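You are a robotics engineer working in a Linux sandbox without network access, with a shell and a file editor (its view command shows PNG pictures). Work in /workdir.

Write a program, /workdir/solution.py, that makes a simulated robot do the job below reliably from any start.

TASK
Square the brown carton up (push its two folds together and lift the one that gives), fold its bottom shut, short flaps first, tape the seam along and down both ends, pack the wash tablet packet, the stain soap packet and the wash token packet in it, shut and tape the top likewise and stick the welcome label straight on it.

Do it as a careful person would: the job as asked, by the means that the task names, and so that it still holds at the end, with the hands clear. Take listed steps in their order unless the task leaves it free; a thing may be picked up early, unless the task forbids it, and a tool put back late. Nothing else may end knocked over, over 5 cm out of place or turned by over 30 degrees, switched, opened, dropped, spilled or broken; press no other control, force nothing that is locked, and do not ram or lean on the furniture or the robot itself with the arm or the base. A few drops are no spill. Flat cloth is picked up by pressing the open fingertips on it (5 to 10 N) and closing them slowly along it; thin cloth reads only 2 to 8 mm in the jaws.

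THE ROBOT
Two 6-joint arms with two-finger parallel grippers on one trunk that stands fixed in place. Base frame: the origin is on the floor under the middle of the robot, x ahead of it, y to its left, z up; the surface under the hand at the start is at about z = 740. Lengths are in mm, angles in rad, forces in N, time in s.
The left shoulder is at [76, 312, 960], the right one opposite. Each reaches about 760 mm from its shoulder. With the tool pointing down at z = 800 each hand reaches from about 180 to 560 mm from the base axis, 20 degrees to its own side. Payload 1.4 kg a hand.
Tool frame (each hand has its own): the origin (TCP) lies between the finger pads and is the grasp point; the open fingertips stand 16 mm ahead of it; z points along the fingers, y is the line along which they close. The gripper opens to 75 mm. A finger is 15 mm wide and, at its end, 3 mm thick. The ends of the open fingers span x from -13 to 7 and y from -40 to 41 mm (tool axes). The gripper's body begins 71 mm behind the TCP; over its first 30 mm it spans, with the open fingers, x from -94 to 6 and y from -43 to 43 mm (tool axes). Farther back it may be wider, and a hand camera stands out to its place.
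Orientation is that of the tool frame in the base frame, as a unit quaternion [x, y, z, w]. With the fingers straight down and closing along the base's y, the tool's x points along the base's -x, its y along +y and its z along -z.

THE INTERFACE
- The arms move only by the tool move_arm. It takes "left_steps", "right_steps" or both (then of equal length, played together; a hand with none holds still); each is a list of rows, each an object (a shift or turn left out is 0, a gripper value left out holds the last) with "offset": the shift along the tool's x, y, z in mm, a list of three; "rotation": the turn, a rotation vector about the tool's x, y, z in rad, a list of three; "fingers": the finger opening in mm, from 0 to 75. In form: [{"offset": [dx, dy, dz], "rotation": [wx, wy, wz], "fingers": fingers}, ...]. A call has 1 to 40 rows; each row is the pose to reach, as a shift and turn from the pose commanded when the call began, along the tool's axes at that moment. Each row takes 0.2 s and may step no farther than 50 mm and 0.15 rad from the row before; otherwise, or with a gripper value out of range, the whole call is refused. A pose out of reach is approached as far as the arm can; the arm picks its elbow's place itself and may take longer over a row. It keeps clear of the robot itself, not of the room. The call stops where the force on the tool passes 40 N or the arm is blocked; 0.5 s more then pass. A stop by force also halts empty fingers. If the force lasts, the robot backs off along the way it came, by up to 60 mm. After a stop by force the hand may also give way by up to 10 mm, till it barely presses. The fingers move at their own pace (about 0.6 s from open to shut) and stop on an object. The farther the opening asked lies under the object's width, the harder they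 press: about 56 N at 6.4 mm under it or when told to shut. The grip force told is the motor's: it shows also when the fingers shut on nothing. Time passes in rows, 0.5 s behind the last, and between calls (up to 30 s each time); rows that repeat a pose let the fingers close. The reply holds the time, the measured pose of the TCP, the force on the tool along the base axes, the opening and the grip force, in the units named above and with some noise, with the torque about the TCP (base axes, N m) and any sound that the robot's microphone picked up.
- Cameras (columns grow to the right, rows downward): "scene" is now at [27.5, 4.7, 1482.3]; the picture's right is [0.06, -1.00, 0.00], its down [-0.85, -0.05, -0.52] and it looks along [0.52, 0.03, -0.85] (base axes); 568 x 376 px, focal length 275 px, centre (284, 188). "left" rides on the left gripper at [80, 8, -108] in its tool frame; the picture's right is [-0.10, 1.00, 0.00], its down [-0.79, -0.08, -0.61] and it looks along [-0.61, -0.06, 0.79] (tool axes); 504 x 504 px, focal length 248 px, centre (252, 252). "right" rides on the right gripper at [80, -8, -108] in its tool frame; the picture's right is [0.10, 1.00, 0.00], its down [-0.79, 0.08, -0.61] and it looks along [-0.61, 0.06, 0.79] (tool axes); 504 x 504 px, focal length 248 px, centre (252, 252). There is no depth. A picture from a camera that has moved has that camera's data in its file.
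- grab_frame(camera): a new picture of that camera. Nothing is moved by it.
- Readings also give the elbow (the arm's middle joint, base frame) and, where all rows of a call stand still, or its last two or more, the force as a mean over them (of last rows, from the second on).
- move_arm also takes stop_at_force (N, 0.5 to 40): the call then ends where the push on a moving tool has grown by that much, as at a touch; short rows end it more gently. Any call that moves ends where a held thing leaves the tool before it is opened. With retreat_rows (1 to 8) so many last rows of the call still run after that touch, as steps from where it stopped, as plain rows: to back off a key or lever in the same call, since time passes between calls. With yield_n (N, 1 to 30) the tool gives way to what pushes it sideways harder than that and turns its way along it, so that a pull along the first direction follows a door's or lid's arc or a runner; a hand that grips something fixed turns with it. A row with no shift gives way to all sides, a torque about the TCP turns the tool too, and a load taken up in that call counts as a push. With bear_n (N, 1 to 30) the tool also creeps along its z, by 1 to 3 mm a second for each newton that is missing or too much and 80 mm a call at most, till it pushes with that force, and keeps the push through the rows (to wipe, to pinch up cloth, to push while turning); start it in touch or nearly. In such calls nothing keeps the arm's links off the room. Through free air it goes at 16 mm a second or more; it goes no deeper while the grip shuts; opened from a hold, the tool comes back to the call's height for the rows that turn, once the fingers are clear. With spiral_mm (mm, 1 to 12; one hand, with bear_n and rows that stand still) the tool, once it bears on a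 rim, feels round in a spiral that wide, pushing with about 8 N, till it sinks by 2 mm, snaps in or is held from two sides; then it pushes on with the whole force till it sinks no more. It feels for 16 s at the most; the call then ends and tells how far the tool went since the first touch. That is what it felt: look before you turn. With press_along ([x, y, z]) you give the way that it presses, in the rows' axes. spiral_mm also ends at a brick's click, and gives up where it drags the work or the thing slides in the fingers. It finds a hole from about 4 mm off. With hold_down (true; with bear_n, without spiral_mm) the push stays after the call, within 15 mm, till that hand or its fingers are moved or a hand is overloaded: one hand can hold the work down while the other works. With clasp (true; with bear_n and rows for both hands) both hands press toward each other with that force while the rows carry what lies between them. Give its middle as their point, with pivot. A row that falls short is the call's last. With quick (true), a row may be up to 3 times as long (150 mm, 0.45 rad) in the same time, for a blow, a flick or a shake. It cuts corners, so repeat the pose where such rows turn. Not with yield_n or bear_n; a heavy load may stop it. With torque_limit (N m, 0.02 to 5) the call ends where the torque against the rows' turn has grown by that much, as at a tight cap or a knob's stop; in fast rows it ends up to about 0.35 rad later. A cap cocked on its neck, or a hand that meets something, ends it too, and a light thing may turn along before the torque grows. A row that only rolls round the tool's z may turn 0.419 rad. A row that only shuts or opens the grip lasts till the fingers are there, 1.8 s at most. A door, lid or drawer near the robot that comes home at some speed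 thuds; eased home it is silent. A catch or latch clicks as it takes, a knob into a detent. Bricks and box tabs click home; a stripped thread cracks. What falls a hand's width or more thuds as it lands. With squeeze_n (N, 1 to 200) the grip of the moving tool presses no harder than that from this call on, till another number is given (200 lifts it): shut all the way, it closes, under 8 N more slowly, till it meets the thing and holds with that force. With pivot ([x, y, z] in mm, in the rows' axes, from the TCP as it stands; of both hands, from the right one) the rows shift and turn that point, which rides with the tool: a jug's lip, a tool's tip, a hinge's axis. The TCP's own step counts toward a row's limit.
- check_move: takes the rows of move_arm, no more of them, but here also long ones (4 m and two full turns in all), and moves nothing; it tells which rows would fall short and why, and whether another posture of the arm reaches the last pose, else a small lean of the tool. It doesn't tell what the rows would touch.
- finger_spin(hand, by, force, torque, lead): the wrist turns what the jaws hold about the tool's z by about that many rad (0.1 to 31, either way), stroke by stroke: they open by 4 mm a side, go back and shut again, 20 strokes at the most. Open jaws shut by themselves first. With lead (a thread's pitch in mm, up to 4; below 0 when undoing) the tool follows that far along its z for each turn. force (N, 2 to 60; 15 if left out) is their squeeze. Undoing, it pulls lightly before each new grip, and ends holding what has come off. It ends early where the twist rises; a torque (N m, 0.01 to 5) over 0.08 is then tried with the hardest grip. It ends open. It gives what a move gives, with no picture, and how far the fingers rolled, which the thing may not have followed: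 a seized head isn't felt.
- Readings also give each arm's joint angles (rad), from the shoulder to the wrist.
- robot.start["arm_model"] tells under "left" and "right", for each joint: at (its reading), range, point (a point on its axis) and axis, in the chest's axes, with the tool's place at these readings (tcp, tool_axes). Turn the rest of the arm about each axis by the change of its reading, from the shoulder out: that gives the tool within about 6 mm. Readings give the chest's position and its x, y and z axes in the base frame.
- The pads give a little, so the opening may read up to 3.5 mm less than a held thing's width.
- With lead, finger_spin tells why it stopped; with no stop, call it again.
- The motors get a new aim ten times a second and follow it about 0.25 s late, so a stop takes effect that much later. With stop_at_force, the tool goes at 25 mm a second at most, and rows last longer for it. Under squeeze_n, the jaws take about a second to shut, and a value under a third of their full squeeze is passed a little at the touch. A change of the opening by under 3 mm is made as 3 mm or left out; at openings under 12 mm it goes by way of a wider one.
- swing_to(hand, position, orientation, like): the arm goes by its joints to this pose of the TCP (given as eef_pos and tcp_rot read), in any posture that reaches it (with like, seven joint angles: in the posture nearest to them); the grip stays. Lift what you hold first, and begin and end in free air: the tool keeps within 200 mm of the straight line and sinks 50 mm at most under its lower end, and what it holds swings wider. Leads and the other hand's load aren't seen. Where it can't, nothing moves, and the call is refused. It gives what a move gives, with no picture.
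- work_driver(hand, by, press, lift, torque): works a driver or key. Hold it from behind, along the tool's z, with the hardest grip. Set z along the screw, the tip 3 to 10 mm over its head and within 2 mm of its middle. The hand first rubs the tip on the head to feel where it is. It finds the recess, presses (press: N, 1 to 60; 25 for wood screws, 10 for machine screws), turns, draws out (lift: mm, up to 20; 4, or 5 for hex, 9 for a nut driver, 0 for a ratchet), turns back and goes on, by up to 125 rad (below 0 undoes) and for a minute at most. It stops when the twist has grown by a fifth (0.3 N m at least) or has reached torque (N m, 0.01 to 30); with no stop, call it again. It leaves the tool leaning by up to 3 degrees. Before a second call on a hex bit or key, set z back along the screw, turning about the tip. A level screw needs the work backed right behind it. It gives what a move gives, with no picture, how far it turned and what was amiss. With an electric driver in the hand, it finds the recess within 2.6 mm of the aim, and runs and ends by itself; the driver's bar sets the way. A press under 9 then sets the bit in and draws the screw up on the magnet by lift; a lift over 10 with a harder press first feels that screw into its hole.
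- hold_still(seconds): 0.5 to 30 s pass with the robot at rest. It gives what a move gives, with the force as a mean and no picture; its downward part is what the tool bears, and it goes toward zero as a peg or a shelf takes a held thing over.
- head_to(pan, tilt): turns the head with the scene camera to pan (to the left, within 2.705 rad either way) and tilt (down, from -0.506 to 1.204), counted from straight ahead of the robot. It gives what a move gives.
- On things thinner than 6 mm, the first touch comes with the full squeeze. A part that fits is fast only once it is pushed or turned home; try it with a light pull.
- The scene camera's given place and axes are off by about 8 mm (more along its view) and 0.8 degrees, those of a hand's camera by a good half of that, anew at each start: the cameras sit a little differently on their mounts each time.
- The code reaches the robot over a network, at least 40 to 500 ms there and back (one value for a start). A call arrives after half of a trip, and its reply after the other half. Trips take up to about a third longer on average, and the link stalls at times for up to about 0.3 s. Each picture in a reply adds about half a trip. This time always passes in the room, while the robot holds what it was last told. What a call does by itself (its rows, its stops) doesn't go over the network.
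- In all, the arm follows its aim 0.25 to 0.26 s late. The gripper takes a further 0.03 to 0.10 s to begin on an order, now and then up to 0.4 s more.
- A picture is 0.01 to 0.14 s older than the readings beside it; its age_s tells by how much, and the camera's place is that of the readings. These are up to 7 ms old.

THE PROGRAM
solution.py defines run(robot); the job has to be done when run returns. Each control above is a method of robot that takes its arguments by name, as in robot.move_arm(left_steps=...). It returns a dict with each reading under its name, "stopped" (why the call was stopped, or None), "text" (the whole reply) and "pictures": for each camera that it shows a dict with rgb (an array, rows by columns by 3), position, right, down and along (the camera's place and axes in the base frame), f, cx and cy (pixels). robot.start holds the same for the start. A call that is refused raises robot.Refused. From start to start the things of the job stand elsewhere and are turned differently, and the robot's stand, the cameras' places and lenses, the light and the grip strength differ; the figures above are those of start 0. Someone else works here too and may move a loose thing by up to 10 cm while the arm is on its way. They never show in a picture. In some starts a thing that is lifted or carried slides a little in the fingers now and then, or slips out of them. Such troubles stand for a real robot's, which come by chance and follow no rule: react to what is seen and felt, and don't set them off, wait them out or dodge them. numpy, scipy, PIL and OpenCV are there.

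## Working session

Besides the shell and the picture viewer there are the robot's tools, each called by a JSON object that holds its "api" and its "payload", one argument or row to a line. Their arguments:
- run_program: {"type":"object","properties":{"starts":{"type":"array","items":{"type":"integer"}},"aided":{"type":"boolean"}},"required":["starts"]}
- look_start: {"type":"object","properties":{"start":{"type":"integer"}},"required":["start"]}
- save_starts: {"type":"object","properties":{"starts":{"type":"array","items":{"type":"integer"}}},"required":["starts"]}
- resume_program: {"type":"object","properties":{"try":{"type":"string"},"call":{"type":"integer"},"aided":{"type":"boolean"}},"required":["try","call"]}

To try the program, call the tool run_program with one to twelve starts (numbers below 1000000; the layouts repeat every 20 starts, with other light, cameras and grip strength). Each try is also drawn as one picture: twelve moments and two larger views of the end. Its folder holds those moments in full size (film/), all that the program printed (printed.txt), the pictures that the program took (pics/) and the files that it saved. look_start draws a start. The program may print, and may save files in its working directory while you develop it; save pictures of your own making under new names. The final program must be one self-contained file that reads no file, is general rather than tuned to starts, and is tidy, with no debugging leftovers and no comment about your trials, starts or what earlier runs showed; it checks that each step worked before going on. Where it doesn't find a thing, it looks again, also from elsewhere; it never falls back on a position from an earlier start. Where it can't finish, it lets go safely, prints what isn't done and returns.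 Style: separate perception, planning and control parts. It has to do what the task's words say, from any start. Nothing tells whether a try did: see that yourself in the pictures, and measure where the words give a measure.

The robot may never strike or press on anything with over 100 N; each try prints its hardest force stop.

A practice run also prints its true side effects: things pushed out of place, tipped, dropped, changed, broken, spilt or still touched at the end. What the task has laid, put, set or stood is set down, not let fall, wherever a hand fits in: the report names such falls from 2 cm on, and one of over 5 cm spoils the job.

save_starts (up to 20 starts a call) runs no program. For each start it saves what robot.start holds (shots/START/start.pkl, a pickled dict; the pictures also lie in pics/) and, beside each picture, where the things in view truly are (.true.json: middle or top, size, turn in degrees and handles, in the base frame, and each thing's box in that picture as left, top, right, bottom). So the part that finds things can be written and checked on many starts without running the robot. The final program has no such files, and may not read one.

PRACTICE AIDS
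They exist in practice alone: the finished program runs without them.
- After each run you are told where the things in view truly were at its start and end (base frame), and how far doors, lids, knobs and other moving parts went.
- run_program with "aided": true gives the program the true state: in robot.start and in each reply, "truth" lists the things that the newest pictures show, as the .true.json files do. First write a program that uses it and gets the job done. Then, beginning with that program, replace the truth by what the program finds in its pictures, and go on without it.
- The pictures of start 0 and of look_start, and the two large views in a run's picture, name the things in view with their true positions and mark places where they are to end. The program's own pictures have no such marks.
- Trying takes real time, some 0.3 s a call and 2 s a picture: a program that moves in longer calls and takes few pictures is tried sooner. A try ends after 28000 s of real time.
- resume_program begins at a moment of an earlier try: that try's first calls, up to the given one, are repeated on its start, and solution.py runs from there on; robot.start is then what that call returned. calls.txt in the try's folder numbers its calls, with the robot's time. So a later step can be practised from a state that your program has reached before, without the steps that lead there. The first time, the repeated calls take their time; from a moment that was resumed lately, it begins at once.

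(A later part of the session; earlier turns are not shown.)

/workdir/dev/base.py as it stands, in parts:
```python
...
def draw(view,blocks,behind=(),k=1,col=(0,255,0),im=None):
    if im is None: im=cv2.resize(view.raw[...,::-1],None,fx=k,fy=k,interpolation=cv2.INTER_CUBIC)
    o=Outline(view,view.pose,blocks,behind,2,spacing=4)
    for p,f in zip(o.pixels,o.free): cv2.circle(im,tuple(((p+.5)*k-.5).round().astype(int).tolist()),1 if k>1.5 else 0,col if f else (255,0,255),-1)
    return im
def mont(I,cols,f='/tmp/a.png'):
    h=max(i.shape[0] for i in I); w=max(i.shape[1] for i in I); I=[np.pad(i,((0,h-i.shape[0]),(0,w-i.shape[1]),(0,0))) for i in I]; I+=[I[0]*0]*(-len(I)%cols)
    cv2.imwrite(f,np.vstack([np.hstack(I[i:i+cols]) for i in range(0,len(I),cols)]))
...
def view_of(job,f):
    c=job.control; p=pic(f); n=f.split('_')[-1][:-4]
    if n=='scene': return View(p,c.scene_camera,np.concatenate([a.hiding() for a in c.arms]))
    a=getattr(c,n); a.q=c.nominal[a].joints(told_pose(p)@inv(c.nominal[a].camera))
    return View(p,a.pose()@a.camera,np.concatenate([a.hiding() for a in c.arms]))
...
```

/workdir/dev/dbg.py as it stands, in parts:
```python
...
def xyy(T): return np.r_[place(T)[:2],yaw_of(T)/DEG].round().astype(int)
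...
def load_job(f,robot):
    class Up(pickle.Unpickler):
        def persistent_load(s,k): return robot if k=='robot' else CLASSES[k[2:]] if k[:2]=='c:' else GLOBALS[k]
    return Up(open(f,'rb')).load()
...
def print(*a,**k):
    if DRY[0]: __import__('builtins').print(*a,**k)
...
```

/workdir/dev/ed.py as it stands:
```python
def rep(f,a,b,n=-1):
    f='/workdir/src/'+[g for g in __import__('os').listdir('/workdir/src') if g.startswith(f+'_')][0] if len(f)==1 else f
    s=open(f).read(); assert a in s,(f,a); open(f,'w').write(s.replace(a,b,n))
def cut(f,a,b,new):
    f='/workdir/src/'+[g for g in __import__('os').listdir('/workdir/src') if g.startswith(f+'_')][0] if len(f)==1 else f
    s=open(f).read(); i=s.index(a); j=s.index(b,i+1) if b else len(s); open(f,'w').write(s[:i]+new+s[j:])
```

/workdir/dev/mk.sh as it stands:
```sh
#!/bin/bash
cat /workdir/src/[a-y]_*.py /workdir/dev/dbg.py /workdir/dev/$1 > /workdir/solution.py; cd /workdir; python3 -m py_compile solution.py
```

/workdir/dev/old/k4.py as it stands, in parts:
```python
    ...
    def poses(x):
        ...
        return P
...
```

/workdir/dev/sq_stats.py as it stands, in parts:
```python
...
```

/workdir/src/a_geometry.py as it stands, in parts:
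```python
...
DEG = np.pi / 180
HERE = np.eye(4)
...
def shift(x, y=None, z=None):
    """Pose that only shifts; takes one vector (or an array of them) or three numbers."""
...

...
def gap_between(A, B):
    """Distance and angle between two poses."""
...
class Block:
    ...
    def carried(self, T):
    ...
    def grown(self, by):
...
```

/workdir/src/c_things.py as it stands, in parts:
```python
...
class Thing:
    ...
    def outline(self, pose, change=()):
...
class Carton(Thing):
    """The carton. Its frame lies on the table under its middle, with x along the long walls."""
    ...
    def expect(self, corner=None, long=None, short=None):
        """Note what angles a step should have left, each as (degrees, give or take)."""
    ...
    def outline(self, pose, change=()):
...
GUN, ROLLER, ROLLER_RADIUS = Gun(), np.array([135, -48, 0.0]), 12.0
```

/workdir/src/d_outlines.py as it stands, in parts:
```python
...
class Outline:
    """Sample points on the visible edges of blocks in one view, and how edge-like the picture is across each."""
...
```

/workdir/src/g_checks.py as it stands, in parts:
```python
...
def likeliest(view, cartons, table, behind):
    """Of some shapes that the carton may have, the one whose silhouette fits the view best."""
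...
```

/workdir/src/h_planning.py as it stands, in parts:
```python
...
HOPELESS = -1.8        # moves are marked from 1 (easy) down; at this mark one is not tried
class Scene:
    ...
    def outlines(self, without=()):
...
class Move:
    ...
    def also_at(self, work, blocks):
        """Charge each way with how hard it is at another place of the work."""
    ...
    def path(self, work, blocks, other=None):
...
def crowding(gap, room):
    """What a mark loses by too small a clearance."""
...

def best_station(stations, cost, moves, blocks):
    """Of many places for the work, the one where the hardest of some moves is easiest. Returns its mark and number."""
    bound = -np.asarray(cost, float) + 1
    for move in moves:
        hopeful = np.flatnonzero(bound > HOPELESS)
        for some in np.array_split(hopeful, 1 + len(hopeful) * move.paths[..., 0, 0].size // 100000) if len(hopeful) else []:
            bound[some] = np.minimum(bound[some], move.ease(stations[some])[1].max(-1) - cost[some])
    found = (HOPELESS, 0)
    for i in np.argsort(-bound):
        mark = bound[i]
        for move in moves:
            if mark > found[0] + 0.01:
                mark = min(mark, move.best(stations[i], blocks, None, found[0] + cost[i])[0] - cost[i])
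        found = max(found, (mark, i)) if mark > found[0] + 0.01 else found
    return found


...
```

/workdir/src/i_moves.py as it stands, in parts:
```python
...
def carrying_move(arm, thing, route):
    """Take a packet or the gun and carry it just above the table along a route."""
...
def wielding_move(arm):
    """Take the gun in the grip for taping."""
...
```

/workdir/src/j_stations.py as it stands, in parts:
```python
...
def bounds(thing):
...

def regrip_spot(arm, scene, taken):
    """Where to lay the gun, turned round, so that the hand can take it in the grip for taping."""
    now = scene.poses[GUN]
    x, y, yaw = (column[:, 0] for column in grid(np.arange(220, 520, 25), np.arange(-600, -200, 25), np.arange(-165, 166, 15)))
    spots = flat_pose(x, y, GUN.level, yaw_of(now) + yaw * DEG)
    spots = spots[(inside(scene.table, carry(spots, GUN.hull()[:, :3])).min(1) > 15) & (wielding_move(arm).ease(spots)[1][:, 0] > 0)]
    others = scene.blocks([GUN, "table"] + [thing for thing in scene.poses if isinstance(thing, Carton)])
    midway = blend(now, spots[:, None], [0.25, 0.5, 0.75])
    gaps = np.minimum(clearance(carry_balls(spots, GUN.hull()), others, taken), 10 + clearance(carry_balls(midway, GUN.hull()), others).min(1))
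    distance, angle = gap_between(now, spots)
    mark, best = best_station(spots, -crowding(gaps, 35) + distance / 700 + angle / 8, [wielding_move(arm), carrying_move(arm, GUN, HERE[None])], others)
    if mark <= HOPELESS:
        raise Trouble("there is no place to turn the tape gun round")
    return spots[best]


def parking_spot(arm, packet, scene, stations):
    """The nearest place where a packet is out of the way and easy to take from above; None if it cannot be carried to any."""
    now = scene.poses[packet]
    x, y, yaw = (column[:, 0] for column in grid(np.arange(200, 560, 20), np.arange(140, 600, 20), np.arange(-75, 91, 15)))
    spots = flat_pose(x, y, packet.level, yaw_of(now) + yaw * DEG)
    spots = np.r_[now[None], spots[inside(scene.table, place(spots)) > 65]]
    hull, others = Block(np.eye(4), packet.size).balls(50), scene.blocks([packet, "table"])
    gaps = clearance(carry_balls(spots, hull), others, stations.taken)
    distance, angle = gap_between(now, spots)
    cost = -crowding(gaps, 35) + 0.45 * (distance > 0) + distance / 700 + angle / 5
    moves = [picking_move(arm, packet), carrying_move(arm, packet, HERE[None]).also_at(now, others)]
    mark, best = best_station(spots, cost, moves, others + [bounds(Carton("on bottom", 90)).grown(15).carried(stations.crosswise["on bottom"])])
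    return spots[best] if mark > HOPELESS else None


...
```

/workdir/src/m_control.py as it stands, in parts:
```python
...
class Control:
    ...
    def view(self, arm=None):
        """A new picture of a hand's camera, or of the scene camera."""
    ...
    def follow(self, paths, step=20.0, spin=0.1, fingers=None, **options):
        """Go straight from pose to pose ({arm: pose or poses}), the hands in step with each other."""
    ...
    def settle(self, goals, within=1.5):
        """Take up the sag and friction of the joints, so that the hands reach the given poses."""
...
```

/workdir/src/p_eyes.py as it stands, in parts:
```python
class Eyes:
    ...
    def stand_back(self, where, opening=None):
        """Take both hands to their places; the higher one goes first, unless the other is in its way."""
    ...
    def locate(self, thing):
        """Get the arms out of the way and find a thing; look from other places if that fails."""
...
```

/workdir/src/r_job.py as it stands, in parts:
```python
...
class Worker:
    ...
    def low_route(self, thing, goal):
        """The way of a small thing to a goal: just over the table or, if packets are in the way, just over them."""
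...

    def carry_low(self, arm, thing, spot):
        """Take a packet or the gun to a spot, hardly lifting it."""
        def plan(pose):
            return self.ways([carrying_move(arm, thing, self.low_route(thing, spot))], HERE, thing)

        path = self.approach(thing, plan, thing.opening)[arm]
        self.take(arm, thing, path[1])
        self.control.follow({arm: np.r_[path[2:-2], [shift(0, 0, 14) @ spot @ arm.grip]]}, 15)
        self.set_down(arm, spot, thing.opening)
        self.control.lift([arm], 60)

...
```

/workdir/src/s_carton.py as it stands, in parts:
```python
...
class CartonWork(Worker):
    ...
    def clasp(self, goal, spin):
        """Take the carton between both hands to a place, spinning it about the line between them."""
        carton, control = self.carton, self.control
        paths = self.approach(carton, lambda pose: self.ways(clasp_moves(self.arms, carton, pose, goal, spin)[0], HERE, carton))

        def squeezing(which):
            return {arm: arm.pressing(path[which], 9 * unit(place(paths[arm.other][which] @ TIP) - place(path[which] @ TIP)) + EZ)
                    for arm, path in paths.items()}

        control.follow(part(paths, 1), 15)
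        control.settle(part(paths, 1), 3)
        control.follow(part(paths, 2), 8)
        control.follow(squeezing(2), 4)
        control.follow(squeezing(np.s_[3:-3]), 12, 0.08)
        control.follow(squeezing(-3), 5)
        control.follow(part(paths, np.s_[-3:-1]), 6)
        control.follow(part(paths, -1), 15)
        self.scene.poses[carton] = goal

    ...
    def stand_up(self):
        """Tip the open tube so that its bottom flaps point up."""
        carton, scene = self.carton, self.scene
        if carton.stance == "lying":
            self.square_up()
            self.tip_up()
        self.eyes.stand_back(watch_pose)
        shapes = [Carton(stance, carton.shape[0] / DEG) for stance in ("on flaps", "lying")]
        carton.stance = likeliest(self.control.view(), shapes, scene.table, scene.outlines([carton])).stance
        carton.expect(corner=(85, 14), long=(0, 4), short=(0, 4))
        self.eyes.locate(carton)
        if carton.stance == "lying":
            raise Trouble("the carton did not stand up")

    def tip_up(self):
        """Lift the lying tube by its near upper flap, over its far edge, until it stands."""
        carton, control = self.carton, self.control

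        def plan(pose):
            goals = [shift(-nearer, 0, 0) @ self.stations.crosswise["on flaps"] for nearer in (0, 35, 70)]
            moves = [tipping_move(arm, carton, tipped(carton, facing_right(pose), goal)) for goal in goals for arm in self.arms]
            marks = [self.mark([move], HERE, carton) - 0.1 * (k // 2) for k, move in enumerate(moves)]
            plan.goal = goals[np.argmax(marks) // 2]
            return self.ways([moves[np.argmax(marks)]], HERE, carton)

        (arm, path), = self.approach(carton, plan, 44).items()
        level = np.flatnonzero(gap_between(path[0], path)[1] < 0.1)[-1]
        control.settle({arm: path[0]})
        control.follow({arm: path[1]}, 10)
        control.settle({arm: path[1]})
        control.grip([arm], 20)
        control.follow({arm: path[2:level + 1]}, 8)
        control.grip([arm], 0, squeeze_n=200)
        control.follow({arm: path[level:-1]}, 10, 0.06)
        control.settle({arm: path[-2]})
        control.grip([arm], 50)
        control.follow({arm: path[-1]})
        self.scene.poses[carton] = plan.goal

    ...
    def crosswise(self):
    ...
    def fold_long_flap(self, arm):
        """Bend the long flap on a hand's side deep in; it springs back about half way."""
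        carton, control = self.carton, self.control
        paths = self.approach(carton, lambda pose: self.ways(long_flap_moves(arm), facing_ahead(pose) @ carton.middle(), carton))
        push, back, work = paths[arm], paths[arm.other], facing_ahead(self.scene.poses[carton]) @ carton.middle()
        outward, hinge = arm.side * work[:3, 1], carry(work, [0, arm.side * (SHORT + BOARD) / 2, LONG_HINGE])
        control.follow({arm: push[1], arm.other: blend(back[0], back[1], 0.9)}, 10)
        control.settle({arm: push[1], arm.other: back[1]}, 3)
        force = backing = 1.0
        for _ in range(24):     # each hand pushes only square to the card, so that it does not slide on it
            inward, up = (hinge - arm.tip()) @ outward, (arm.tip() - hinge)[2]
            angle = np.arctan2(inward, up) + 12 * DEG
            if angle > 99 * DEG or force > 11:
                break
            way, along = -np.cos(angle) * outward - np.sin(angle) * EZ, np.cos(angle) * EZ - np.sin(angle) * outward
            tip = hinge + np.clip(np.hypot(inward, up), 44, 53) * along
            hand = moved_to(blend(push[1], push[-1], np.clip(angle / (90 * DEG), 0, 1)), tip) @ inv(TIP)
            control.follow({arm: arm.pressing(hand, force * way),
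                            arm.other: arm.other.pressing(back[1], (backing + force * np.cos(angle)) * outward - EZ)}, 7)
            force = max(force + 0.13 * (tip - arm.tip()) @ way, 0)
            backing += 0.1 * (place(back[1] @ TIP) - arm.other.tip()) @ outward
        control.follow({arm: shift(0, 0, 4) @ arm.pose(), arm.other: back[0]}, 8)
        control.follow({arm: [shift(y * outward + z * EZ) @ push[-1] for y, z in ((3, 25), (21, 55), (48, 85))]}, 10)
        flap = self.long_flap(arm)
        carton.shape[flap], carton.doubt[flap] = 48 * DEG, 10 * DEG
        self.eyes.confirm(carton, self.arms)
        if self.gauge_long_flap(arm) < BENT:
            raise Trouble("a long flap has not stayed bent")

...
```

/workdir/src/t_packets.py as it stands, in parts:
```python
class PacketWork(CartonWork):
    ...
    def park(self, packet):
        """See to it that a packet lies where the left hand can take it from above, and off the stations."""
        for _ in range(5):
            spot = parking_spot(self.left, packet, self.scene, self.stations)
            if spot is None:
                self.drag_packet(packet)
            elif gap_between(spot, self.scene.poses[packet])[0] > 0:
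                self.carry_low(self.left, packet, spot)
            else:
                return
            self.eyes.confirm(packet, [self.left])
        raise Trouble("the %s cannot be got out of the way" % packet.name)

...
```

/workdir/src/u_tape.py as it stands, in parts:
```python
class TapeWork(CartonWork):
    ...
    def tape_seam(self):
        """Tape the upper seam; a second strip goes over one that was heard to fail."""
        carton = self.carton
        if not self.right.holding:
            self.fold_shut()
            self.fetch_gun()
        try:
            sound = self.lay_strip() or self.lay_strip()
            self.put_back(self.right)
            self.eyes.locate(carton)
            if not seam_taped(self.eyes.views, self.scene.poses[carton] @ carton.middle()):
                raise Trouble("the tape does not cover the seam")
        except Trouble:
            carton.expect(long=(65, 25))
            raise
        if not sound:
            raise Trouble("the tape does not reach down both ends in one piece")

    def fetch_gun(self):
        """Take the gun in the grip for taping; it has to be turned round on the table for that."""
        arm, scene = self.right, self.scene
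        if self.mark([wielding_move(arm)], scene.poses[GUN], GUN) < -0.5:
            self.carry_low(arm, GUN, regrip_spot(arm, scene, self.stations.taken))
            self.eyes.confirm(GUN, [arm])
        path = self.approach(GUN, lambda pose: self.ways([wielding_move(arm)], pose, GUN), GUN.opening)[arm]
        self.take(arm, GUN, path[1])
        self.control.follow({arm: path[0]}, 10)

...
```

{"api": "run_program", "payload": {
  "starts": [11,15],
  "aided": true
}}

```text
start 11: the program ran to its end; ended at 339 s after 230 calls; force stops 0; side effects: none; picture: runs/092_start11/film.png
truly, at the start (base frame, mm): brown carton middle [404.0, 8.0, 742.0], turned -83.0 degrees; wash tablet packet middle [559.0, 221.0, 758.0], turned -11.0 degrees; brown carton inside top [360.0, 2.0, 818.0], turned -83.0 degrees; stain soap packet middle [412.0, 208.0, 755.0], turned 120.0 degrees; wash token packet middle [583.0, 114.0, 755.0], turned -42.0 degrees; welcome label middle [376.0, -319.0, 815.0], turned -84.0 degrees; brown carton back bottom flap middle [335.0, -152.0, 751.0], turned to 0.0 degrees (shut 90.0, open 0.0); brown carton back wall middle [423.0, -141.0, 751.0], turned to 178.0 degrees (shut 90.0, open 0.0); brown carton front bottom flap middle [316.0, -4.0, 742.0], turned to 0.0 degrees (shut 90.0, open 0.0); label feeder middle [402.0, -316.0, 777.0], turned -84.0 degrees; brown carton left bottom flap middle [316.0, 32.0, 748.0], turned to 0.0 degrees (shut 90.0, open 0.0); brown carton left wall middle [400.0, 42.0, 748.0], turned to 2.0 degrees (shut 90.0, open 0.0); brown carton back top flap middle [512.0, -130.0, 751.0], turned to 0.0 degrees (shut 90.0, open 0.0); brown carton left top flap middle [484.0, 53.0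, 748.0], turned to 0.0 degrees (shut 90.0, open 0.0); brown carton front top flap middle [492.0, 19.0, 742.0], turned to 0.0 degrees (shut 90.0, open 0.0)
truly, at the end (base frame, mm): brown carton middle [272.0, 64.0, 866.0], turned -90.0 degrees; wash tablet packet middle [363.0, 417.0, 758.0], turned -11.0 degrees; brown carton inside top [349.0, 64.0, 911.0], turned -90.0 degrees; stain soap packet middle [484.0, 337.0, 755.0], turned 119.0 degrees; wash token packet middle [542.0, 218.0, 755.0], turned -86.0 degrees; welcome label middle [376.0, -319.0, 815.0], turned -84.0 degrees; brown carton left bottom flap middle [342.0, 142.0, 951.0], turned to 0.4 degrees (shut 90.0, open 0.0); label feeder middle [402.0, -316.0, 777.0], turned -84.0 degrees; brown carton left wall middle [342.0, 142.0, 866.0], turned to 62.9 degrees (shut 90.0, open 0.0); brown carton right bottom flap middle [340.0, -82.0, 951.0], turned to -0.0 degrees (shut 90.0, open 0.0); red tape gun middle [499.0, -513.0, 769.0], turned 2.0 degrees; brown carton front bottom flap middle [273.0, 64.0, 955.0], turned to 0.8 degrees (shut 90.0, open 0.0); brown carton right wall middle [340.0, -82.0, 866.0], turned to 62.9 degrees (shut 90.0, open 0.0); brown carton left top flap middle [342.0, 141.0, 782.0], turned to 0.8 degrees (shut 90.0, open 0.0); brown carton back bottom flap middle [409.0, -4.0, 955.0], turned to 0.8 degrees (shut 90.0, open 0.0)
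truly, parts that move: brown carton back bottom flap turns from 90 (shut) to 0 (open) degrees: 0 at the start, -3.5 to 0.8 on the way, 0.8 at the end; brown carton back wall turns from 90 (shut) to 0 (open) degrees: 178 at the start, 45 to 178 on the way, 117.1 at the end; brown carton front bottom flap turns from 90 (shut) to 0 (open) degrees: 0 at the start, 0 to 0.8 on the way, 0.8 at the end; brown carton left bottom flap turns from 90 (shut) to 0 (open) degrees: 0 at the start, 0 to 0.4 on the way, 0.4 at the end; brown carton left wall turns from 90 (shut) to 0 (open) degrees: 2 at the start, 2 to 135 on the way, 62.9 at the end; brown carton back top flap turns from 90 (shut) to 0 (open) degrees: 0 at the start, -0.4 to 0.5 on the way, -0.3 at the end; brown carton left top flap turns from 90 (shut) to 0 (open) degrees: 0 at the start, 0 to 3 on the way, 0.8 at the end; brown carton front top flap turns from 90 (shut) to 0 (open) degrees: 0 at the start, 0 to 1 on the way, 1 at the end
Trouble (stand the carton up): the carton did not stand up.
Trouble (stand the carton up): the left hand has no posture for the step.
Trouble (stand the carton up): the left hand has no posture for the step.
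Trouble (stand the carton up): the left hand has no posture for the step.
Not done: stand the carton up

start 15: the program ran to its end; ended at 491 s after 351 calls; force stops 0; side effects: none; picture: runs/092_start15/film.png
truly, at the start (base frame, mm): brown carton middle [445.0, -30.0, 742.0], turned -90.0 degrees; wash tablet packet middle [623.0, 130.0, 758.0], turned -13.0 degrees; brown carton inside top [400.0, -30.0, 818.0], turned -90.0 degrees; stain soap packet middle [616.0, 258.0, 755.0], turned 124.0 degrees; wash token packet middle [633.0, 38.0, 755.0], turned -83.0 degrees; welcome label middle [540.0, -385.0, 815.0], turned -90.0 degrees; brown carton back bottom flap middle [356.0, -180.0, 751.0], turned to 0.0 degrees (shut 90.0, open 0.0); brown carton front bottom flap middle [356.0, -30.0, 742.0], turned to 0.0 degrees (shut 90.0, open 0.0); brown carton back wall middle [445.0, -180.0, 751.0], turned to 178.0 degrees (shut 90.0, open 0.0); brown carton left bottom flap middle [360.0, 5.0, 748.0], turned to 0.0 degrees (shut 90.0, open 0.0); brown carton left wall middle [445.0, 5.0, 748.0], turned to 2.0 degrees (shut 90.0, open 0.0); brown carton back top flap middle [534.0, -180.0, 751.0], turned to 0.0 degrees (shut 90.0, open 0.0); brown carton front top flap middle [534.0, -30.0, 742.0], turned to 0.0 degrees (shut 90.0, open 0.0); brown carton left top flap middle [530.0, 5.0, 748.0], turned to 0.0 degrees (shut 90.0, open 0.0); label feeder middle [566.0, -385.0, 777.0], turned -90.0 degrees
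truly, at the end (base frame, mm): brown carton middle [359.0, -30.0, 866.0], turned -25.0 degrees; wash tablet packet middle [385.0, 356.0, 758.0], turned -13.0 degrees; brown carton inside top [391.0, 40.0, 911.0], turned -25.0 degrees; stain soap packet middle [503.0, 297.0, 755.0], turned 124.0 degrees; wash token packet middle [545.0, 376.0, 755.0], turned -61.0 degrees; welcome label middle [540.0, -385.0, 815.0], turned -90.0 degrees; red tape gun middle [454.0, -538.0, 769.0], turned -2.0 degrees; brown carton back bottom flap middle [417.0, 80.0, 942.0], turned to 49.7 degrees (shut 90.0, open 0.0); label feeder middle [566.0, -385.0, 777.0], turned -90.0 degrees; brown carton back wall middle [429.0, 107.0, 866.0], turned to 92.6 degrees (shut 90.0, open 0.0); brown carton left bottom flap middle [326.0, 68.0, 913.0], turned to 91.1 degrees (shut 90.0, open 0.0); brown carton left wall middle [292.0, 85.0, 866.0], turned to 87.4 degrees (shut 90.0, open 0.0)
truly, parts that move: brown carton back bottom flap turns from 90 (shut) to 0 (open) degrees: 0 at the start, -4.4 to 90.4 on the way, 49.7 at the end; brown carton front bottom flap turns from 90 (shut) to 0 (open) degrees: 0 at the start, 0 to 89.6 on the way, 45.3 at the end; brown carton back wall turns from 90 (shut) to 0 (open) degrees: 178 at the start, 45.9 to 178 on the way, 92.6 at the end; brown carton left bottom flap turns from 90 (shut) to 0 (open) degrees: 0 at the start, 0 to 166.6 on the way, 91.1 at the end; brown carton left wall turns from 90 (shut) to 0 (open) degrees: 2 at the start, 2 to 134.1 on the way, 87.4 at the end; brown carton back top flap turns from 90 (shut) to 0 (open) degrees: 0 at the start, -2.3 to 5.4 on the way, 0.8 at the end; brown carton front top flap turns from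 90 (shut) to 0 (open) degrees: 0 at the start, -7.1 to 2.8 on the way, 0.8 at the end; brown carton left top flap turns from 90 (shut) to 0 (open) degrees: 0 at the start, -0.3 to 4.2 on the way, -0.3 at the end
Trouble (tape the bottom): the right hand has no posture for the step.
Trouble (tape the bottom): the right hand has no posture for the step.
Trouble (tape the bottom): the right hand has no posture for the step.
Trouble (tape the bottom): the right hand has no posture for the step.
Not done: tape the bottom
```

```bash
cd /workdir/dev; python3 sq_stats.py '092*' | cut -c1-150; cd ../runs; awk '/STEP tip_up/,/STEP recover/' 092_start11/log.txt | cut -c1-130 | head -40; grep -E "STEP|RAISE|FAIL|SEE" 092_start11/log.txt | tail -22 | cut -c1-150
```

```text
092_start11 OK  rz [-2, 1, 4, 5, 6, 5, 7, 8] lz [2, 5, 2, 2] bz [0, 0, 0, 0, 1] ry-by -186 ly-by 182 box [350, 61, -79]
092_start15 OK  rz [-3, 2, 4, 3, 5, 4, 7, 7] lz [2, 4, 2, 2] bz [0, 0, 0, 0, 1] ry-by -184 ly-by 187 box [347, -88, -91]
STEP tip_up
   #144 t218 r [206  48 915] lag [1 2 3] F [1 0 2] w 44.4 m0.53
SEE #146 carton 1.80 [333 102 -81] [81  0  0  0  0] err [-5.3 -5.   0.1] z817 W77 
   #147 t220 r [204  39 908] lag [ 1  0 -1] F [0 1 1] w 44.4 m0.48
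   #148 t221 r [204  40 910] lag [ 0 -1 -4] F [ 1  0 -1] w 44.4 m0.48
   #149 t222 r [205  42 914] lag [ 0  0 -3] F [0 0 0] w 44.4 m0.49
   #150 t224 r [224  75 884] lag [-2 -2 -1] F [-1 -2  1] w 44.4 m0.58
   #151 t224 r [227  77 886] lag [-3 -2 -1] F [ 0 -2  0] w 44.4 m0.58
   #152 t226 r [229  80 891] lag [0 2 5] F [-1  0  0] w 18.6 m0.58
      box [342 109 -82] z817 tilt0 up90 W76 BB=-3
   HALT stopped in row 1 (right hand): the held thing left the tool; the commanded pose is now the measured one gap 90
   #153 t232 r [ 399  104 1010] lag [-3 -1 -2] F [-1 -3 -2] w 21.2 m0.64
      box [429 120 -81] z878 tilt39 up129 W76 BB=-2
   #154 t233 r [ 400  104 1010] lag [-3 -1 -1] F [-1 -1  0] w 2.5 m0.64
      box [431 121 -81] z879 tilt41 up131 W76 BB=-4
   #155 t237 r [404   2 976] lag [3 0 4] F [-1 -1  0] w 2.5 m0.44
      box [342  31 -90] z868 tilt1 up179 W62 
   #156 t238 r [403   3 974] lag [5 1 6] F [-1 -1  1] w 2.5 m0.44
      box [341  31 -90] z867 tilt0 up180 W62 
   #157 t238 r [402   4 974] lag [6 2 8] F [4 2 4] w 2.5 m0.44
   #158 t239 r [403   3 974] lag [ 8  3 10] F [4 2 5] w 2.5 m0.44
   #159 t241 r [403   3 974] lag [ 9  3 11] F [0 0 0] w 50.6 m0.44
      box [341  30 -90] z866 tilt0 up180 W63 
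   HALT right hand out of reach, approached as far as the arm can: row 1 (row 1: the arm can't take that pose from this posture; s
   #160 t242 r [ 398    1 1028] lag [-3 -1  1] F [-2 -1 -2] w 50.6 m0.36
   #162 t246 r [ 311 -304 1008] lag [2 0 0] F [ 2 -1  2] w 50.6 m0.27
SEE #166 carton 0.00 LOST [85  0  0  0  0] err [341  30 -90] z866 W63 
   #167 t251 l [ 384  420 1106] lag [-2 -3 -3] F [0 0 1] w 0.7 m0.53
   #168 t253 r [ 392 -431 1098] lag [-1 -2 -2] F [0 0 1] w 50.6 m0.52
SEE #169 carton 1.65 [374  53   0] [92 -1 -1 -1  3] err [ 33.   23.  -89.8] z866 W63 
RAISE the carton did not stand up stand_up:2160 < step:2865 < attempt:2634 < run:2870 < <module>:74 < _run_code:88 < _run_module_a
PRINT Trouble (stand the carton up): the carton did not stand up.
STEP recover
STEP tip_up
   #179 t270 l [431 197 923] lag [ 1 -1  2] F [-3  0 -1] w 43.7 m0.05
SEE #181 carton 0.00 LOST [93 -1  1  0  4] err [341  30 -90] z866 W63 
   #182 t274 r [ 309 -306 1008] lag [ 1 -2  0] F [0 2 0] w 50.6 m0.26
   #183 t276 l [ 302  297 1013] lag [ 0 -2 -2] F [1 1 1] w 43.7 m0.25
SEE #186 carton 0.00 LOST [93 -1  1  0  4] err [341  30 -90] z866 W63 
   #187 t280 l [ 383  420 1108] lag [-4 -3 -1] F [2 2 2] w 43.7 m0.52
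SEE #177 carton 1.67 [374  55   2] [93 -1  1  0  4] err [ 32.6  24.4 -88.3] z866 W63 
STEP tip_up
SEE #181 carton 0.00 LOST [93 -1  1  0  4] err [341  30 -90] z866 W63 
SEE #186 carton 0.00 LOST [93 -1  1  0  4] err [341  30 -90] z866 W63 
SEE #189 carton 1.65 [374  56   2] [93 -1  1  0  5] err [ 32.7  26.1 -88.3] z866 W63 
SEE #192 carton 0.00 LOST [93 -1  1  0  5] err [341  30 -90] z866 W63 
SEE #197 carton 0.00 LOST [93 -1  1  0  5] err [341  30 -90] z866 W63 
SEE #200 carton 1.65 [374  57   2] [93 -1  2  0  7] err [ 32.5  27.2 -88.3] z866 W63 
SEE #203 carton 0.00 LOST [93 -1  2  0  7] err [341  30 -90] z866 W63 
SEE #208 carton 0.00 LOST [93 -1  2  0  7] err [341  30 -90] z866 W63 
SEE #211 carton 1.61 [374  60   1] [92 -2  2  0  9] err [ 32.8  30.3 -89.2] z866 W63 
RAISE the left hand has no posture for the step path:1033 < ways:1925 < plan:2171 < approach:1996 < tip_up:2173 < stand_up:2153 < step:2865 < attempt:
STEP recover
SEE #216 carton 0.00 LOST [92 -2  2  0  9] err [341  30 -90] z866 W63 
SEE #219 carton 1.61 [374  60   1] [92 -2  2  0 10] err [ 32.8  30.3 -89.3] z866 W63 
STEP tip_up
RAISE the left hand has no posture for the step path:1033 < ways:1925 < plan:2171 < approach:1996 < tip_up:2173 < stand_up:2153 < step:2865 < attempt:
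STEP recover
SEE #225 carton 0.00 LOST [92 -2  2  0 10] err [341  30 -90] z866 W63 
SEE #228 carton 1.62 [374  61   1] [92 -3  2  1 10] err [ 32.9  30.8 -89.3] z866 W63 
STEP tip_up
RAISE the left hand has no posture for the step path:1033 < ways:1925 < plan:2171 < approach:1996 < tip_up:2173 < stand_up:2153 < step:2865 < attempt:
```

```bash
cd /workdir/runs; awk '/STEP tip_up/,/CK 4-/' 092_start15/log.txt | grep -v "^   #.* r " | cut -c1-130 | head -40;  awk '/STEP fold_long_flap right/,/CK fold_long/' 092_start15/log.txt | grep -v "^   #.* l " | cut -c1-100 | sed -n 5,40p; grep -E "STEP|RAISE|FAIL|SEE" 092_start15/log.txt | awk '/tape the bottom/{p=1} p' | head -8 | cut -c1-200
```

```text
STEP tip_up
   #145 t223 l [182 -43 914] lag [ 0 -1  3] F [ 1 -1  2] w 43.8 m0.64
SEE #147 carton 1.80 [317 -61 -99] [72  0  0  0  0] err [-4.2  0.7 -0.3] z815 W72 
   #148 t226 l [179 -44 911] lag [1 0 2] F [0 0 1] w 43.8 m0.63
   #149 t226 l [180 -44 911] lag [ 1 -1  2] F [-1 -2  1] w 43.8 m0.63
   #150 t228 l [205 -69 879] lag [-1  3 -1] F [-1  3  0] w 43.8 m0.66
   #151 t229 l [206 -75 882] lag [-1  1  1] F [-1  1  0] w 43.8 m0.68
   #152 t230 l [207 -75 882] lag [ 0 -2  3] F [-1  0  1] w 43.8 m0.68
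   #153 t231 l [206 -72 879] lag [ 0 -2  2] F [ 0 -1  0] w 43.8 m0.67
   #154 t233 l [208 -76 883] lag [ 2 -5  6] F [-2  2  1] w 19.5 m0.67
      box [ 325  -65 -101] z813 tilt0 up90 W67 BB=-4
   HALT stopped in row 1 (left hand): the held thing left the tool; the commanded pose is now the measured one gap 90
   #155 t240 l [ 376  -99 1006] lag [-2  1 -1] F [-2  1 -1] w 21.1 m0.63
      box [ 409  -77 -100] z877 tilt41 up131 W68 
   #156 t241 l [ 376 -100 1006] lag [-2  1 -1] F [0 0 1] w 2.6 m0.63
      box [ 412  -78 -100] z879 tilt43 up133 W68 BB=-2
   #157 t245 l [332 -31 975] lag [4 0 4] F [ 2 -2  2] w 2.6 m0.47
      box [270   1 -91] z864 tilt2 up178 W65 
   #158 t246 l [331 -31 975] lag [9 0 8] F [ 1 -1  3] w 2.6 m0.47
      box [270   1 -91] z865 tilt2 up178 W65 
   #159 t246 l [331 -31 975] lag [13 -1 12] F [1 0 3] w 2.6 m0.47
   #160 t247 l [330 -31 975] lag [16 -1 15] F [ 1 -1  4] w 2.6 m0.47
      box [270   1 -91] z864 tilt2 up178 W66 
   #161 t248 l [318 -28 960] lag [4 2 1] F [1 0 0] w 50.6 m0.48
      box [269   0 -91] z864 tilt2 up178 W66 
   #162 t250 l [ 325  -30 1025] lag [-2  0 -1] F [-2  3 -3] w 50.6 m0.33
   #163 t253 l [ 302  300 1018] lag [1 1 0] F [0 0 1] w 50.6 m0.24
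SEE #167 carton 1.62 [267   0 -91] [112   7  -2  -1   5] err [-2.1 -0.   0.4] z864 W66 
CK 4-stand 168
      box [391  31 -24] z867 tilt0 up180 W87 BB=47 FB=2 LB=91 RB=92
   #280 t412 r [349 -60 968] lag [ 0 -4  2] F [0 0 2] w 0.0 m0.29
      box [391  31 -24] z867 tilt0 up180 W87 BB=47 FB=3 LB=91 RB=92
   #281 t413 r [348 -61 968] lag [ 1 -7  4] F [-2 -4  0] w 0.0 m0.30
      box [390  29 -24] z867 tilt0 up180 W87 BB=47 FB=4 FT=2 LB=91 RB=92
   #282 t413 r [348 -61 968] lag [ 0 -9  5] F [ 1 -1  1] w 0.0 m0.30
      box [390  28 -24] z867 tilt0 up180 W87 BB=47 FB=4 FT=2 LB=91 RB=92
   #283 t414 r [350 -58 971] lag [ -4 -14   0] F [-2 -3  1] w 0.0 m0.25
      box [390  28 -23] z867 tilt1 up179 W87 BB=47 FB=6 LB=91 RB=92
   #284 t415 r [353 -53 972] lag [ -7 -19   1] F [-2 -4  0] w 0.0 m0.24
      box [390  27 -23] z869 tilt2 up178 W87 BB=47 FB=9 LB=91 RB=92
   #285 t416 r [355 -47 974] lag [ -8 -22   3] F [-2 -3  3] w 0.0 m0.24
      box [390  27 -24] z870 tilt3 up177 W87 BB=47 FB=12 LB=91 RB=92
   #286 t417 r [356 -42 973] lag [-11 -28   3] F [-3 -5  2] w 0.0 m0.26
      box [390  27 -24] z871 tilt3 up177 W87 BB=47 FB=14 LB=91 RB=92
   #287 t418 r [359 -35 972] lag [-12 -30   3] F [-3 -6  2] w 0.0 m0.28
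      box [389  27 -24] z871 tilt4 up176 W87 BB=47 BT=-2 FB=19 LB=91 RB=92
   #288 t419 r [362 -25 969] lag [-11 -28   4] F [-4 -7  1] w 0.0 m0.32
      box [389  27 -25] z872 tilt4 up176 W87 BB=47 BT=-2 FB=26 LB=91 RB=92
   #289 t420 r [362 -24 962] lag [-12 -33   4] F [-1 -4  5] w 0.0 m0.35
      box [389  28 -25] z870 tilt3 up177 W87 BB=47 FB=29 LB=91 RB=92
   #290 t422 r [361 -26 956] lag [-13 -38   5] F [ 0 -2  5] w 0.0 m0.37
      box [389  28 -25] z869 tilt2 up178 W87 BB=47 BT=3 FB=31 LB=91 RB=92
   #291 t422 r [360 -27 949] lag [-14 -41   3] F [-2 -4  5] w 0.0 m0.40
      box [389  28 -25] z866 tilt0 up180 W87 BB=47 BT=5 FB=34 LB=91 RB=92
   #292 t423 r [359 -27 948] lag [-15 -45   5] F [-2 -8  5] w 0.0 m0.40
   #293 t424 r [360 -24 946] lag [-14 -46   5] F [-2 -4  6] w 0.0 m0.41
      box [389  27 -25] z866 tilt0 up180 W87 BB=47 BT=5 FB=39 FT=2 LB=91 RB=92
   #294 t425 r [362 -20 942] lag [-11 -41   7] F [-2 -4  6] w 0.0 m0.42
      box [389  28 -25] z866 tilt0 up180 W87 BB=47 BT=5 FB=48 FT=2 LB=91 RB=92
   #295 t426 r [364 -15 935] lag [ -4 -30  12] F [-2 -3  8] w 0.0 m0.45
      box [389  28 -25] z866 tilt0 up180 W87 BB=47 BT=5 FB=61 FT=2 LB=91 RB=92
   #296 t428 r [366 -12 924] lag [  6 -12  20] F [-1 -2  8] w 0.0 m0.48
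      box [389  27 -25] z866 tilt0 up180 W87 BB=47 BT=4 FB=76 FT=2 LB=91 RB=92
   #297 t429 r [367 -13 917] lag [17  6 32] F [ 1  2 10] w 0.0 m0.54
      box [388  27 -25] z866 tilt0 up180 W87 BB=47 BT=4 FB=90 FT=2 LB=91 RB=92
==== STEP tape the bottom #304
STEP fetch_gun
STEP carry_low right tape gun 
RAISE the right hand has no posture for the step path:1033 < ways:1925 < plan:1984 < approach:1996 < carry_low:1986 < fetch_gun:2454 < tape_seam:2437 < step:2865 < attempt:2634 < run:2870 < <module>:
STEP recover
SEE #312 carton 1.72 [392  45 -25] [92 47 92 37 92] err [-3.6  2.2 -0.2] z866 W87 BB=47 FB=45 LB=91 RB=92
STEP fold_long_flap left
SEE #318 carton 1.71 [391  44 -25] [92 27 92 45 92] err [-4.   1.7 -0.4] z866 W87 BB=47 FB=45 LB=91 RB=92
```

```bash
cd /workdir/dev; python3 - <<'E'
from ed import *
rep('s','''        control.follow({arm: path[level:-1]}, 10, 0.06)
        control.settle({arm: path[-2]})
''','''        control.follow({arm: path[level:-1]}, 10, 0.06)
''')
rep('s','''            goals = [shift(-nearer, 0, 0) @ self.stations.crosswise["on flaps"] for nearer in (0, 35, 70)]
''','''            goals = [shift(-share * max(station[0, 3] - 315, 0), 0, 0) @ station for share in (0, 0.5, 1)]
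''')
rep('s','''        carton, control = self.carton, self.control

        def plan(pose):
            goals =''','''        carton, control, station = self.carton, self.control, self.stations.crosswise["on flaps"]

        def plan(pose):
            goals =''')
cut('s','''        self.eyes.stand_back(watch_pose)
        shapes =''','''        self.eyes.locate(carton)
        if carton.stance == "lying":''','''        self.eyes.stand_back(watch_pose)
        shapes = [Carton("lying", 70)] + [Carton("on flaps", corner) for corner in (102, 116)]      # seen from its other end
        seen = likeliest(self.control.view(), shapes, scene.table, scene.outlines([carton]))
        carton.stance = seen.stance
        carton.expect(corner=(seen.shape[0] / DEG, 10), long=(0, 4), short=(0, 4))
''')
rep('s','''        force = backing = 1.0
        for _ in range(24): ''','''        force, backing = 2.5, 1.0
        for _ in range(30): ''')
rep('s','(backing + force * np.cos(angle)) * outward','(backing + 1.2 * force * np.cos(angle)) * outward')
rep('h','''def best_station(stations, cost, moves, blocks):
    """Of many places for the work, the one where the hardest of some moves is easiest. Returns its mark and number."""''','''def best_station(stations, cost, moves, blocks, getting_there=None):
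    """Of many places for the work, the one where the hardest of some moves is easiest. Returns its mark and number.

    The likeliest places are also marked by `getting_there`.
    """''')
rep('h','''    found = (HOPELESS, 0)
    for i in np.argsort(-bound):''','''    found, tried = (HOPELESS, 0), 0
    for i in np.argsort(-bound):''')
rep('h','''        found = max(found, (mark, i)) if mark > found[0] + 0.01 else found
''','''        if getting_there and mark > found[0] + 0.01:
            mark, tried = min(mark, getting_there(stations[i]) + 0.3 - cost[i]), tried + 1
        found = (mark, i) if mark > found[0] + 0.01 else found
        if tried > (40 if found[0] <= HOPELESS else 12):
            break
''')
rep('j','def regrip_spot(arm, scene, taken):','def regrip_spot(arm, scene, taken, getting_there):')
rep('j','''    mark, best = best_station(spots, -crowding(gaps, 35) + distance / 700 + angle / 8, [wielding_move(arm), carrying_move(arm, GUN, HERE[None])], others)
''','''    moves = [wielding_move(arm), carrying_move(arm, GUN, HERE[None]).also_at(now, others)]
    mark, best = best_station(spots, -crowding(gaps, 35) + distance / 700 + angle / 8, moves, others, getting_there)
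''')
rep('j','def parking_spot(arm, packet, scene, stations):','def parking_spot(arm, packet, scene, stations, getting_there):')
rep('j','''    mark, best = best_station(spots, cost, moves, others + [bounds(Carton("on bottom", 90)).grown(15).carried(stations.crosswise["on bottom"])])
''','''    carton = bounds(Carton("on bottom", 90)).grown(15).carried(stations.crosswise["on bottom"])
    mark, best = best_station(spots, cost, moves, others + [carton], getting_there)
''')
rep('r','''    def carry_low(self''','''    def carrying_mark(self, arm, thing, spot):
        """How easy it is for a hand to take a packet or the gun to a spot."""
        if gap_between(spot, self.scene.poses[thing])[0] == 0:
            return 1.0
        return self.mark([carrying_move(arm, thing, self.low_route(thing, spot))], HERE, thing) - 0.3

    def carry_low(self''')
rep('h','getting_there(stations[i]) + 0.3 - cost[i]','getting_there(stations[i]) - cost[i]')
rep('r','HERE, thing) - 0.3','HERE, thing)')
rep('t','self.scene, self.stations)','self.scene, self.stations, functools.partial(self.carrying_mark, self.left, packet))')
rep('u','regrip_spot(arm, scene, self.stations.taken))','regrip_spot(arm, scene, self.stations.taken, functools.partial(self.carrying_mark, arm, GUN)))')
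E
cat > t_rg.py <<'E'
from base import *
import time
job=load_job(glob.glob('/workdir/runs/092_start15/ck_5-*')[0],None)[0]; arm=job.right
print(xyy(job.scene.poses[GUN]),job.mark([wielding_move(arm)],job.scene.poses[GUN],GUN))
t=time.time()
def gt(s):
    m=job.carrying_mark(arm,GUN,s); print('  ',xyy(s),round(m,2)); return m
print(xyy(regrip_spot(arm,job.scene,job.stations.taken,gt)),time.time()-t)
# flap gauge
d='/workdir/runs/092_start15'; c=job.control
F=sorted(glob.glob(d+'/pics/*.png'),key=lambda s:int(os.path.basename(s).split('_')[0]))
calls=[int(l.split()[0]) for l in open(d+'/calls.txt') if 'grab_frame' in l][-len(F):]
F=[p for p,k in zip(F[-len(calls):],calls) if 310<=k<=312]; print(F)
V=[view_of(job,p) for p in F[::-1]][::-1]; car=job.carton; P=job.scene.poses[car]
for flap in (1,3):
  for v in V:
    out=[]
    for angle in np.arange(-12,93,8)*DEG:
        blocks = car.outline(P, (angle - car.shape[flap]) * np.eye(5)[flap]); own = blocks.pop(3 * flap - 2)
        rim=Outline(v, v.pose, [own], blocks , 3); out.append((rim.likely.max(1) - 0.25) @ (rim.local[:, 2] > -0.4))
    print(flap,np.round(out).astype(int))
mont([draw(v,car.outline(P)) for v in V],3)
E
python3 t_rg.py
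```

```text
[ 518 -543  136] -infTraceback (most recent call last):
  File "/workdir/dev/t_rg.py", line 8, in <module>
    print(xyy(regrip_spot(arm,job.scene,job.stations.taken,gt)),time.time()-t)
              ~~~~~~~~~~~^^^^^^^^^^^^^^^^^^^^^^^^^^^^^^^^^^^^^
  File "<string>", line 1524, in regrip_spot
base.Trouble: there is no place to turn the tape gun round
```

```bash
cd /workdir; wc -l src/*.py; ls dev | head -100; cat dev/go.sh dev/l.sh dev/d.sh
```

```text
   147 src/a_geometry.py
   131 src/b_arm.py
   137 src/c_things.py
   181 src/d_outlines.py
    72 src/e_calibration.py
   190 src/f_finders.py
    53 src/g_checks.py
   244 src/h_planning.py
   286 src/i_moves.py
   116 src/j_stations.py
   181 src/m_control.py
    80 src/n_stroke.py
    94 src/p_eyes.py
   117 src/r_job.py
   353 src/s_carton.py
    61 src/t_packets.py
    93 src/u_tape.py
    88 src/v_label.py
    78 src/w_run.py
  2702 total
base.py
c1.py
crop.py
d.sh
dbg.py
e1.py
ed.py
extra.py
g1.py
g2.py
ge.sh
go.sh
k
k1.py
k2.py
l.sh
last.sh
lay.py
mk.sh
mont.py
old
p1.py
p2.py
p3.py
p4.py
r.sh
sq_stats.py
steps.bak
steps.txt
t.py
t9.py
t_gap.py
t_rg.py
t_tip.py
v1.py
v2.py
v3.py
v4.py
v5.py
v6.py
v7.py
v8.py
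v9.py
x0.py
x1.py
#!/bin/bash
# go.sh [number of steps] [experiment file]: development build
cd /workdir/dev; (cat extra.py $2; echo "STOP[0]=${1:-None}") > x0.py; ./mk.sh x0.py
#!/bin/bash
# l.sh [regex] [run glob]: log of the latest run
R=$(ls -d /workdir/runs/${2:-*} | tail -1); grep -E "${1:-.}" $R/log.txt | grep -v -E '^\s+[~^]+$' | cut -c1-${W:-190}; cp $R/film.png /tmp/f.png
#!/bin/bash
# d.sh "steps" starts...: dry runs on two cores
S="$1"; shift; printf '%s\n' "$@" | OMP_NUM_THREADS=1 OPENBLAS_NUM_THREADS=1 xargs -P2 -I{} sh -c "python3 /workdir/dev/p4.py '$S' {} 2>&1 | tail -${N:-8} | paste -s | tr -s ' \t' ' ' | cut -c1-${W:-330}" | sort -k2 -n
```

```bash
cd /workdir; grep -n -i "gun" runs/092_start15/log.txt | cut -c1-260 | head -30; ls runs | tail -12
```

```text
31:SEE #48 tape gun 1.76 [ 518 -543  136] err [ 63.5  -5.  138. ]
464:STEP fetch_gun
465:STEP carry_low right tape gun 
466:RAISE the right hand has no posture for the step path:1033 < ways:1925 < plan:1984 < approach:1996 < carry_low:1986 < fetch_gun:2454 < tape_seam:2437 < step:2865 < attempt:2634 < run:2870 < <module>:
526:STEP fetch_gun
527:STEP carry_low right tape gun 
528:RAISE the right hand has no posture for the step path:1033 < ways:1925 < plan:1984 < approach:1996 < carry_low:1986 < fetch_gun:2454 < tape_seam:2437 < step:2865 < attempt:2634 < run:2870 < <module>:
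535:STEP fetch_gun
536:STEP carry_low right tape gun 
537:RAISE the right hand has no posture for the step path:1033 < ways:1925 < plan:1984 < approach:1996 < carry_low:1986 < fetch_gun:2454 < tape_seam:2437 < step:2865 < attempt:2634 < run:2870 < <module>:
541:STEP fetch_gun
542:STEP carry_low right tape gun 
543:RAISE the right hand has no posture for the step path:1033 < ways:1925 < plan:1984 < approach:1996 < carry_low:1986 < fetch_gun:2454 < tape_seam:2437 < step:2865 < attempt:2634 < run:2870 < <module>:
549:FINAL {'carton': ([359.0, -30.0, 866.0], -25.0), 'wash tablet packet': ([385.0, 356.0, 758.0], -13.0), 'stain soap packet': ([503.0, 297.0, 755.0], 124.0), 'wash token packet': ([545.0, 376.0, 755.0], -61.0), 'welcome label': ([540.0, -385.0, 815.0], -90.0
085_start8
086_start12
087_start12
088_start12
089_start12
090_start10
090_start11
090_start13
090_start14
091_start13
092_start11
092_start15
```

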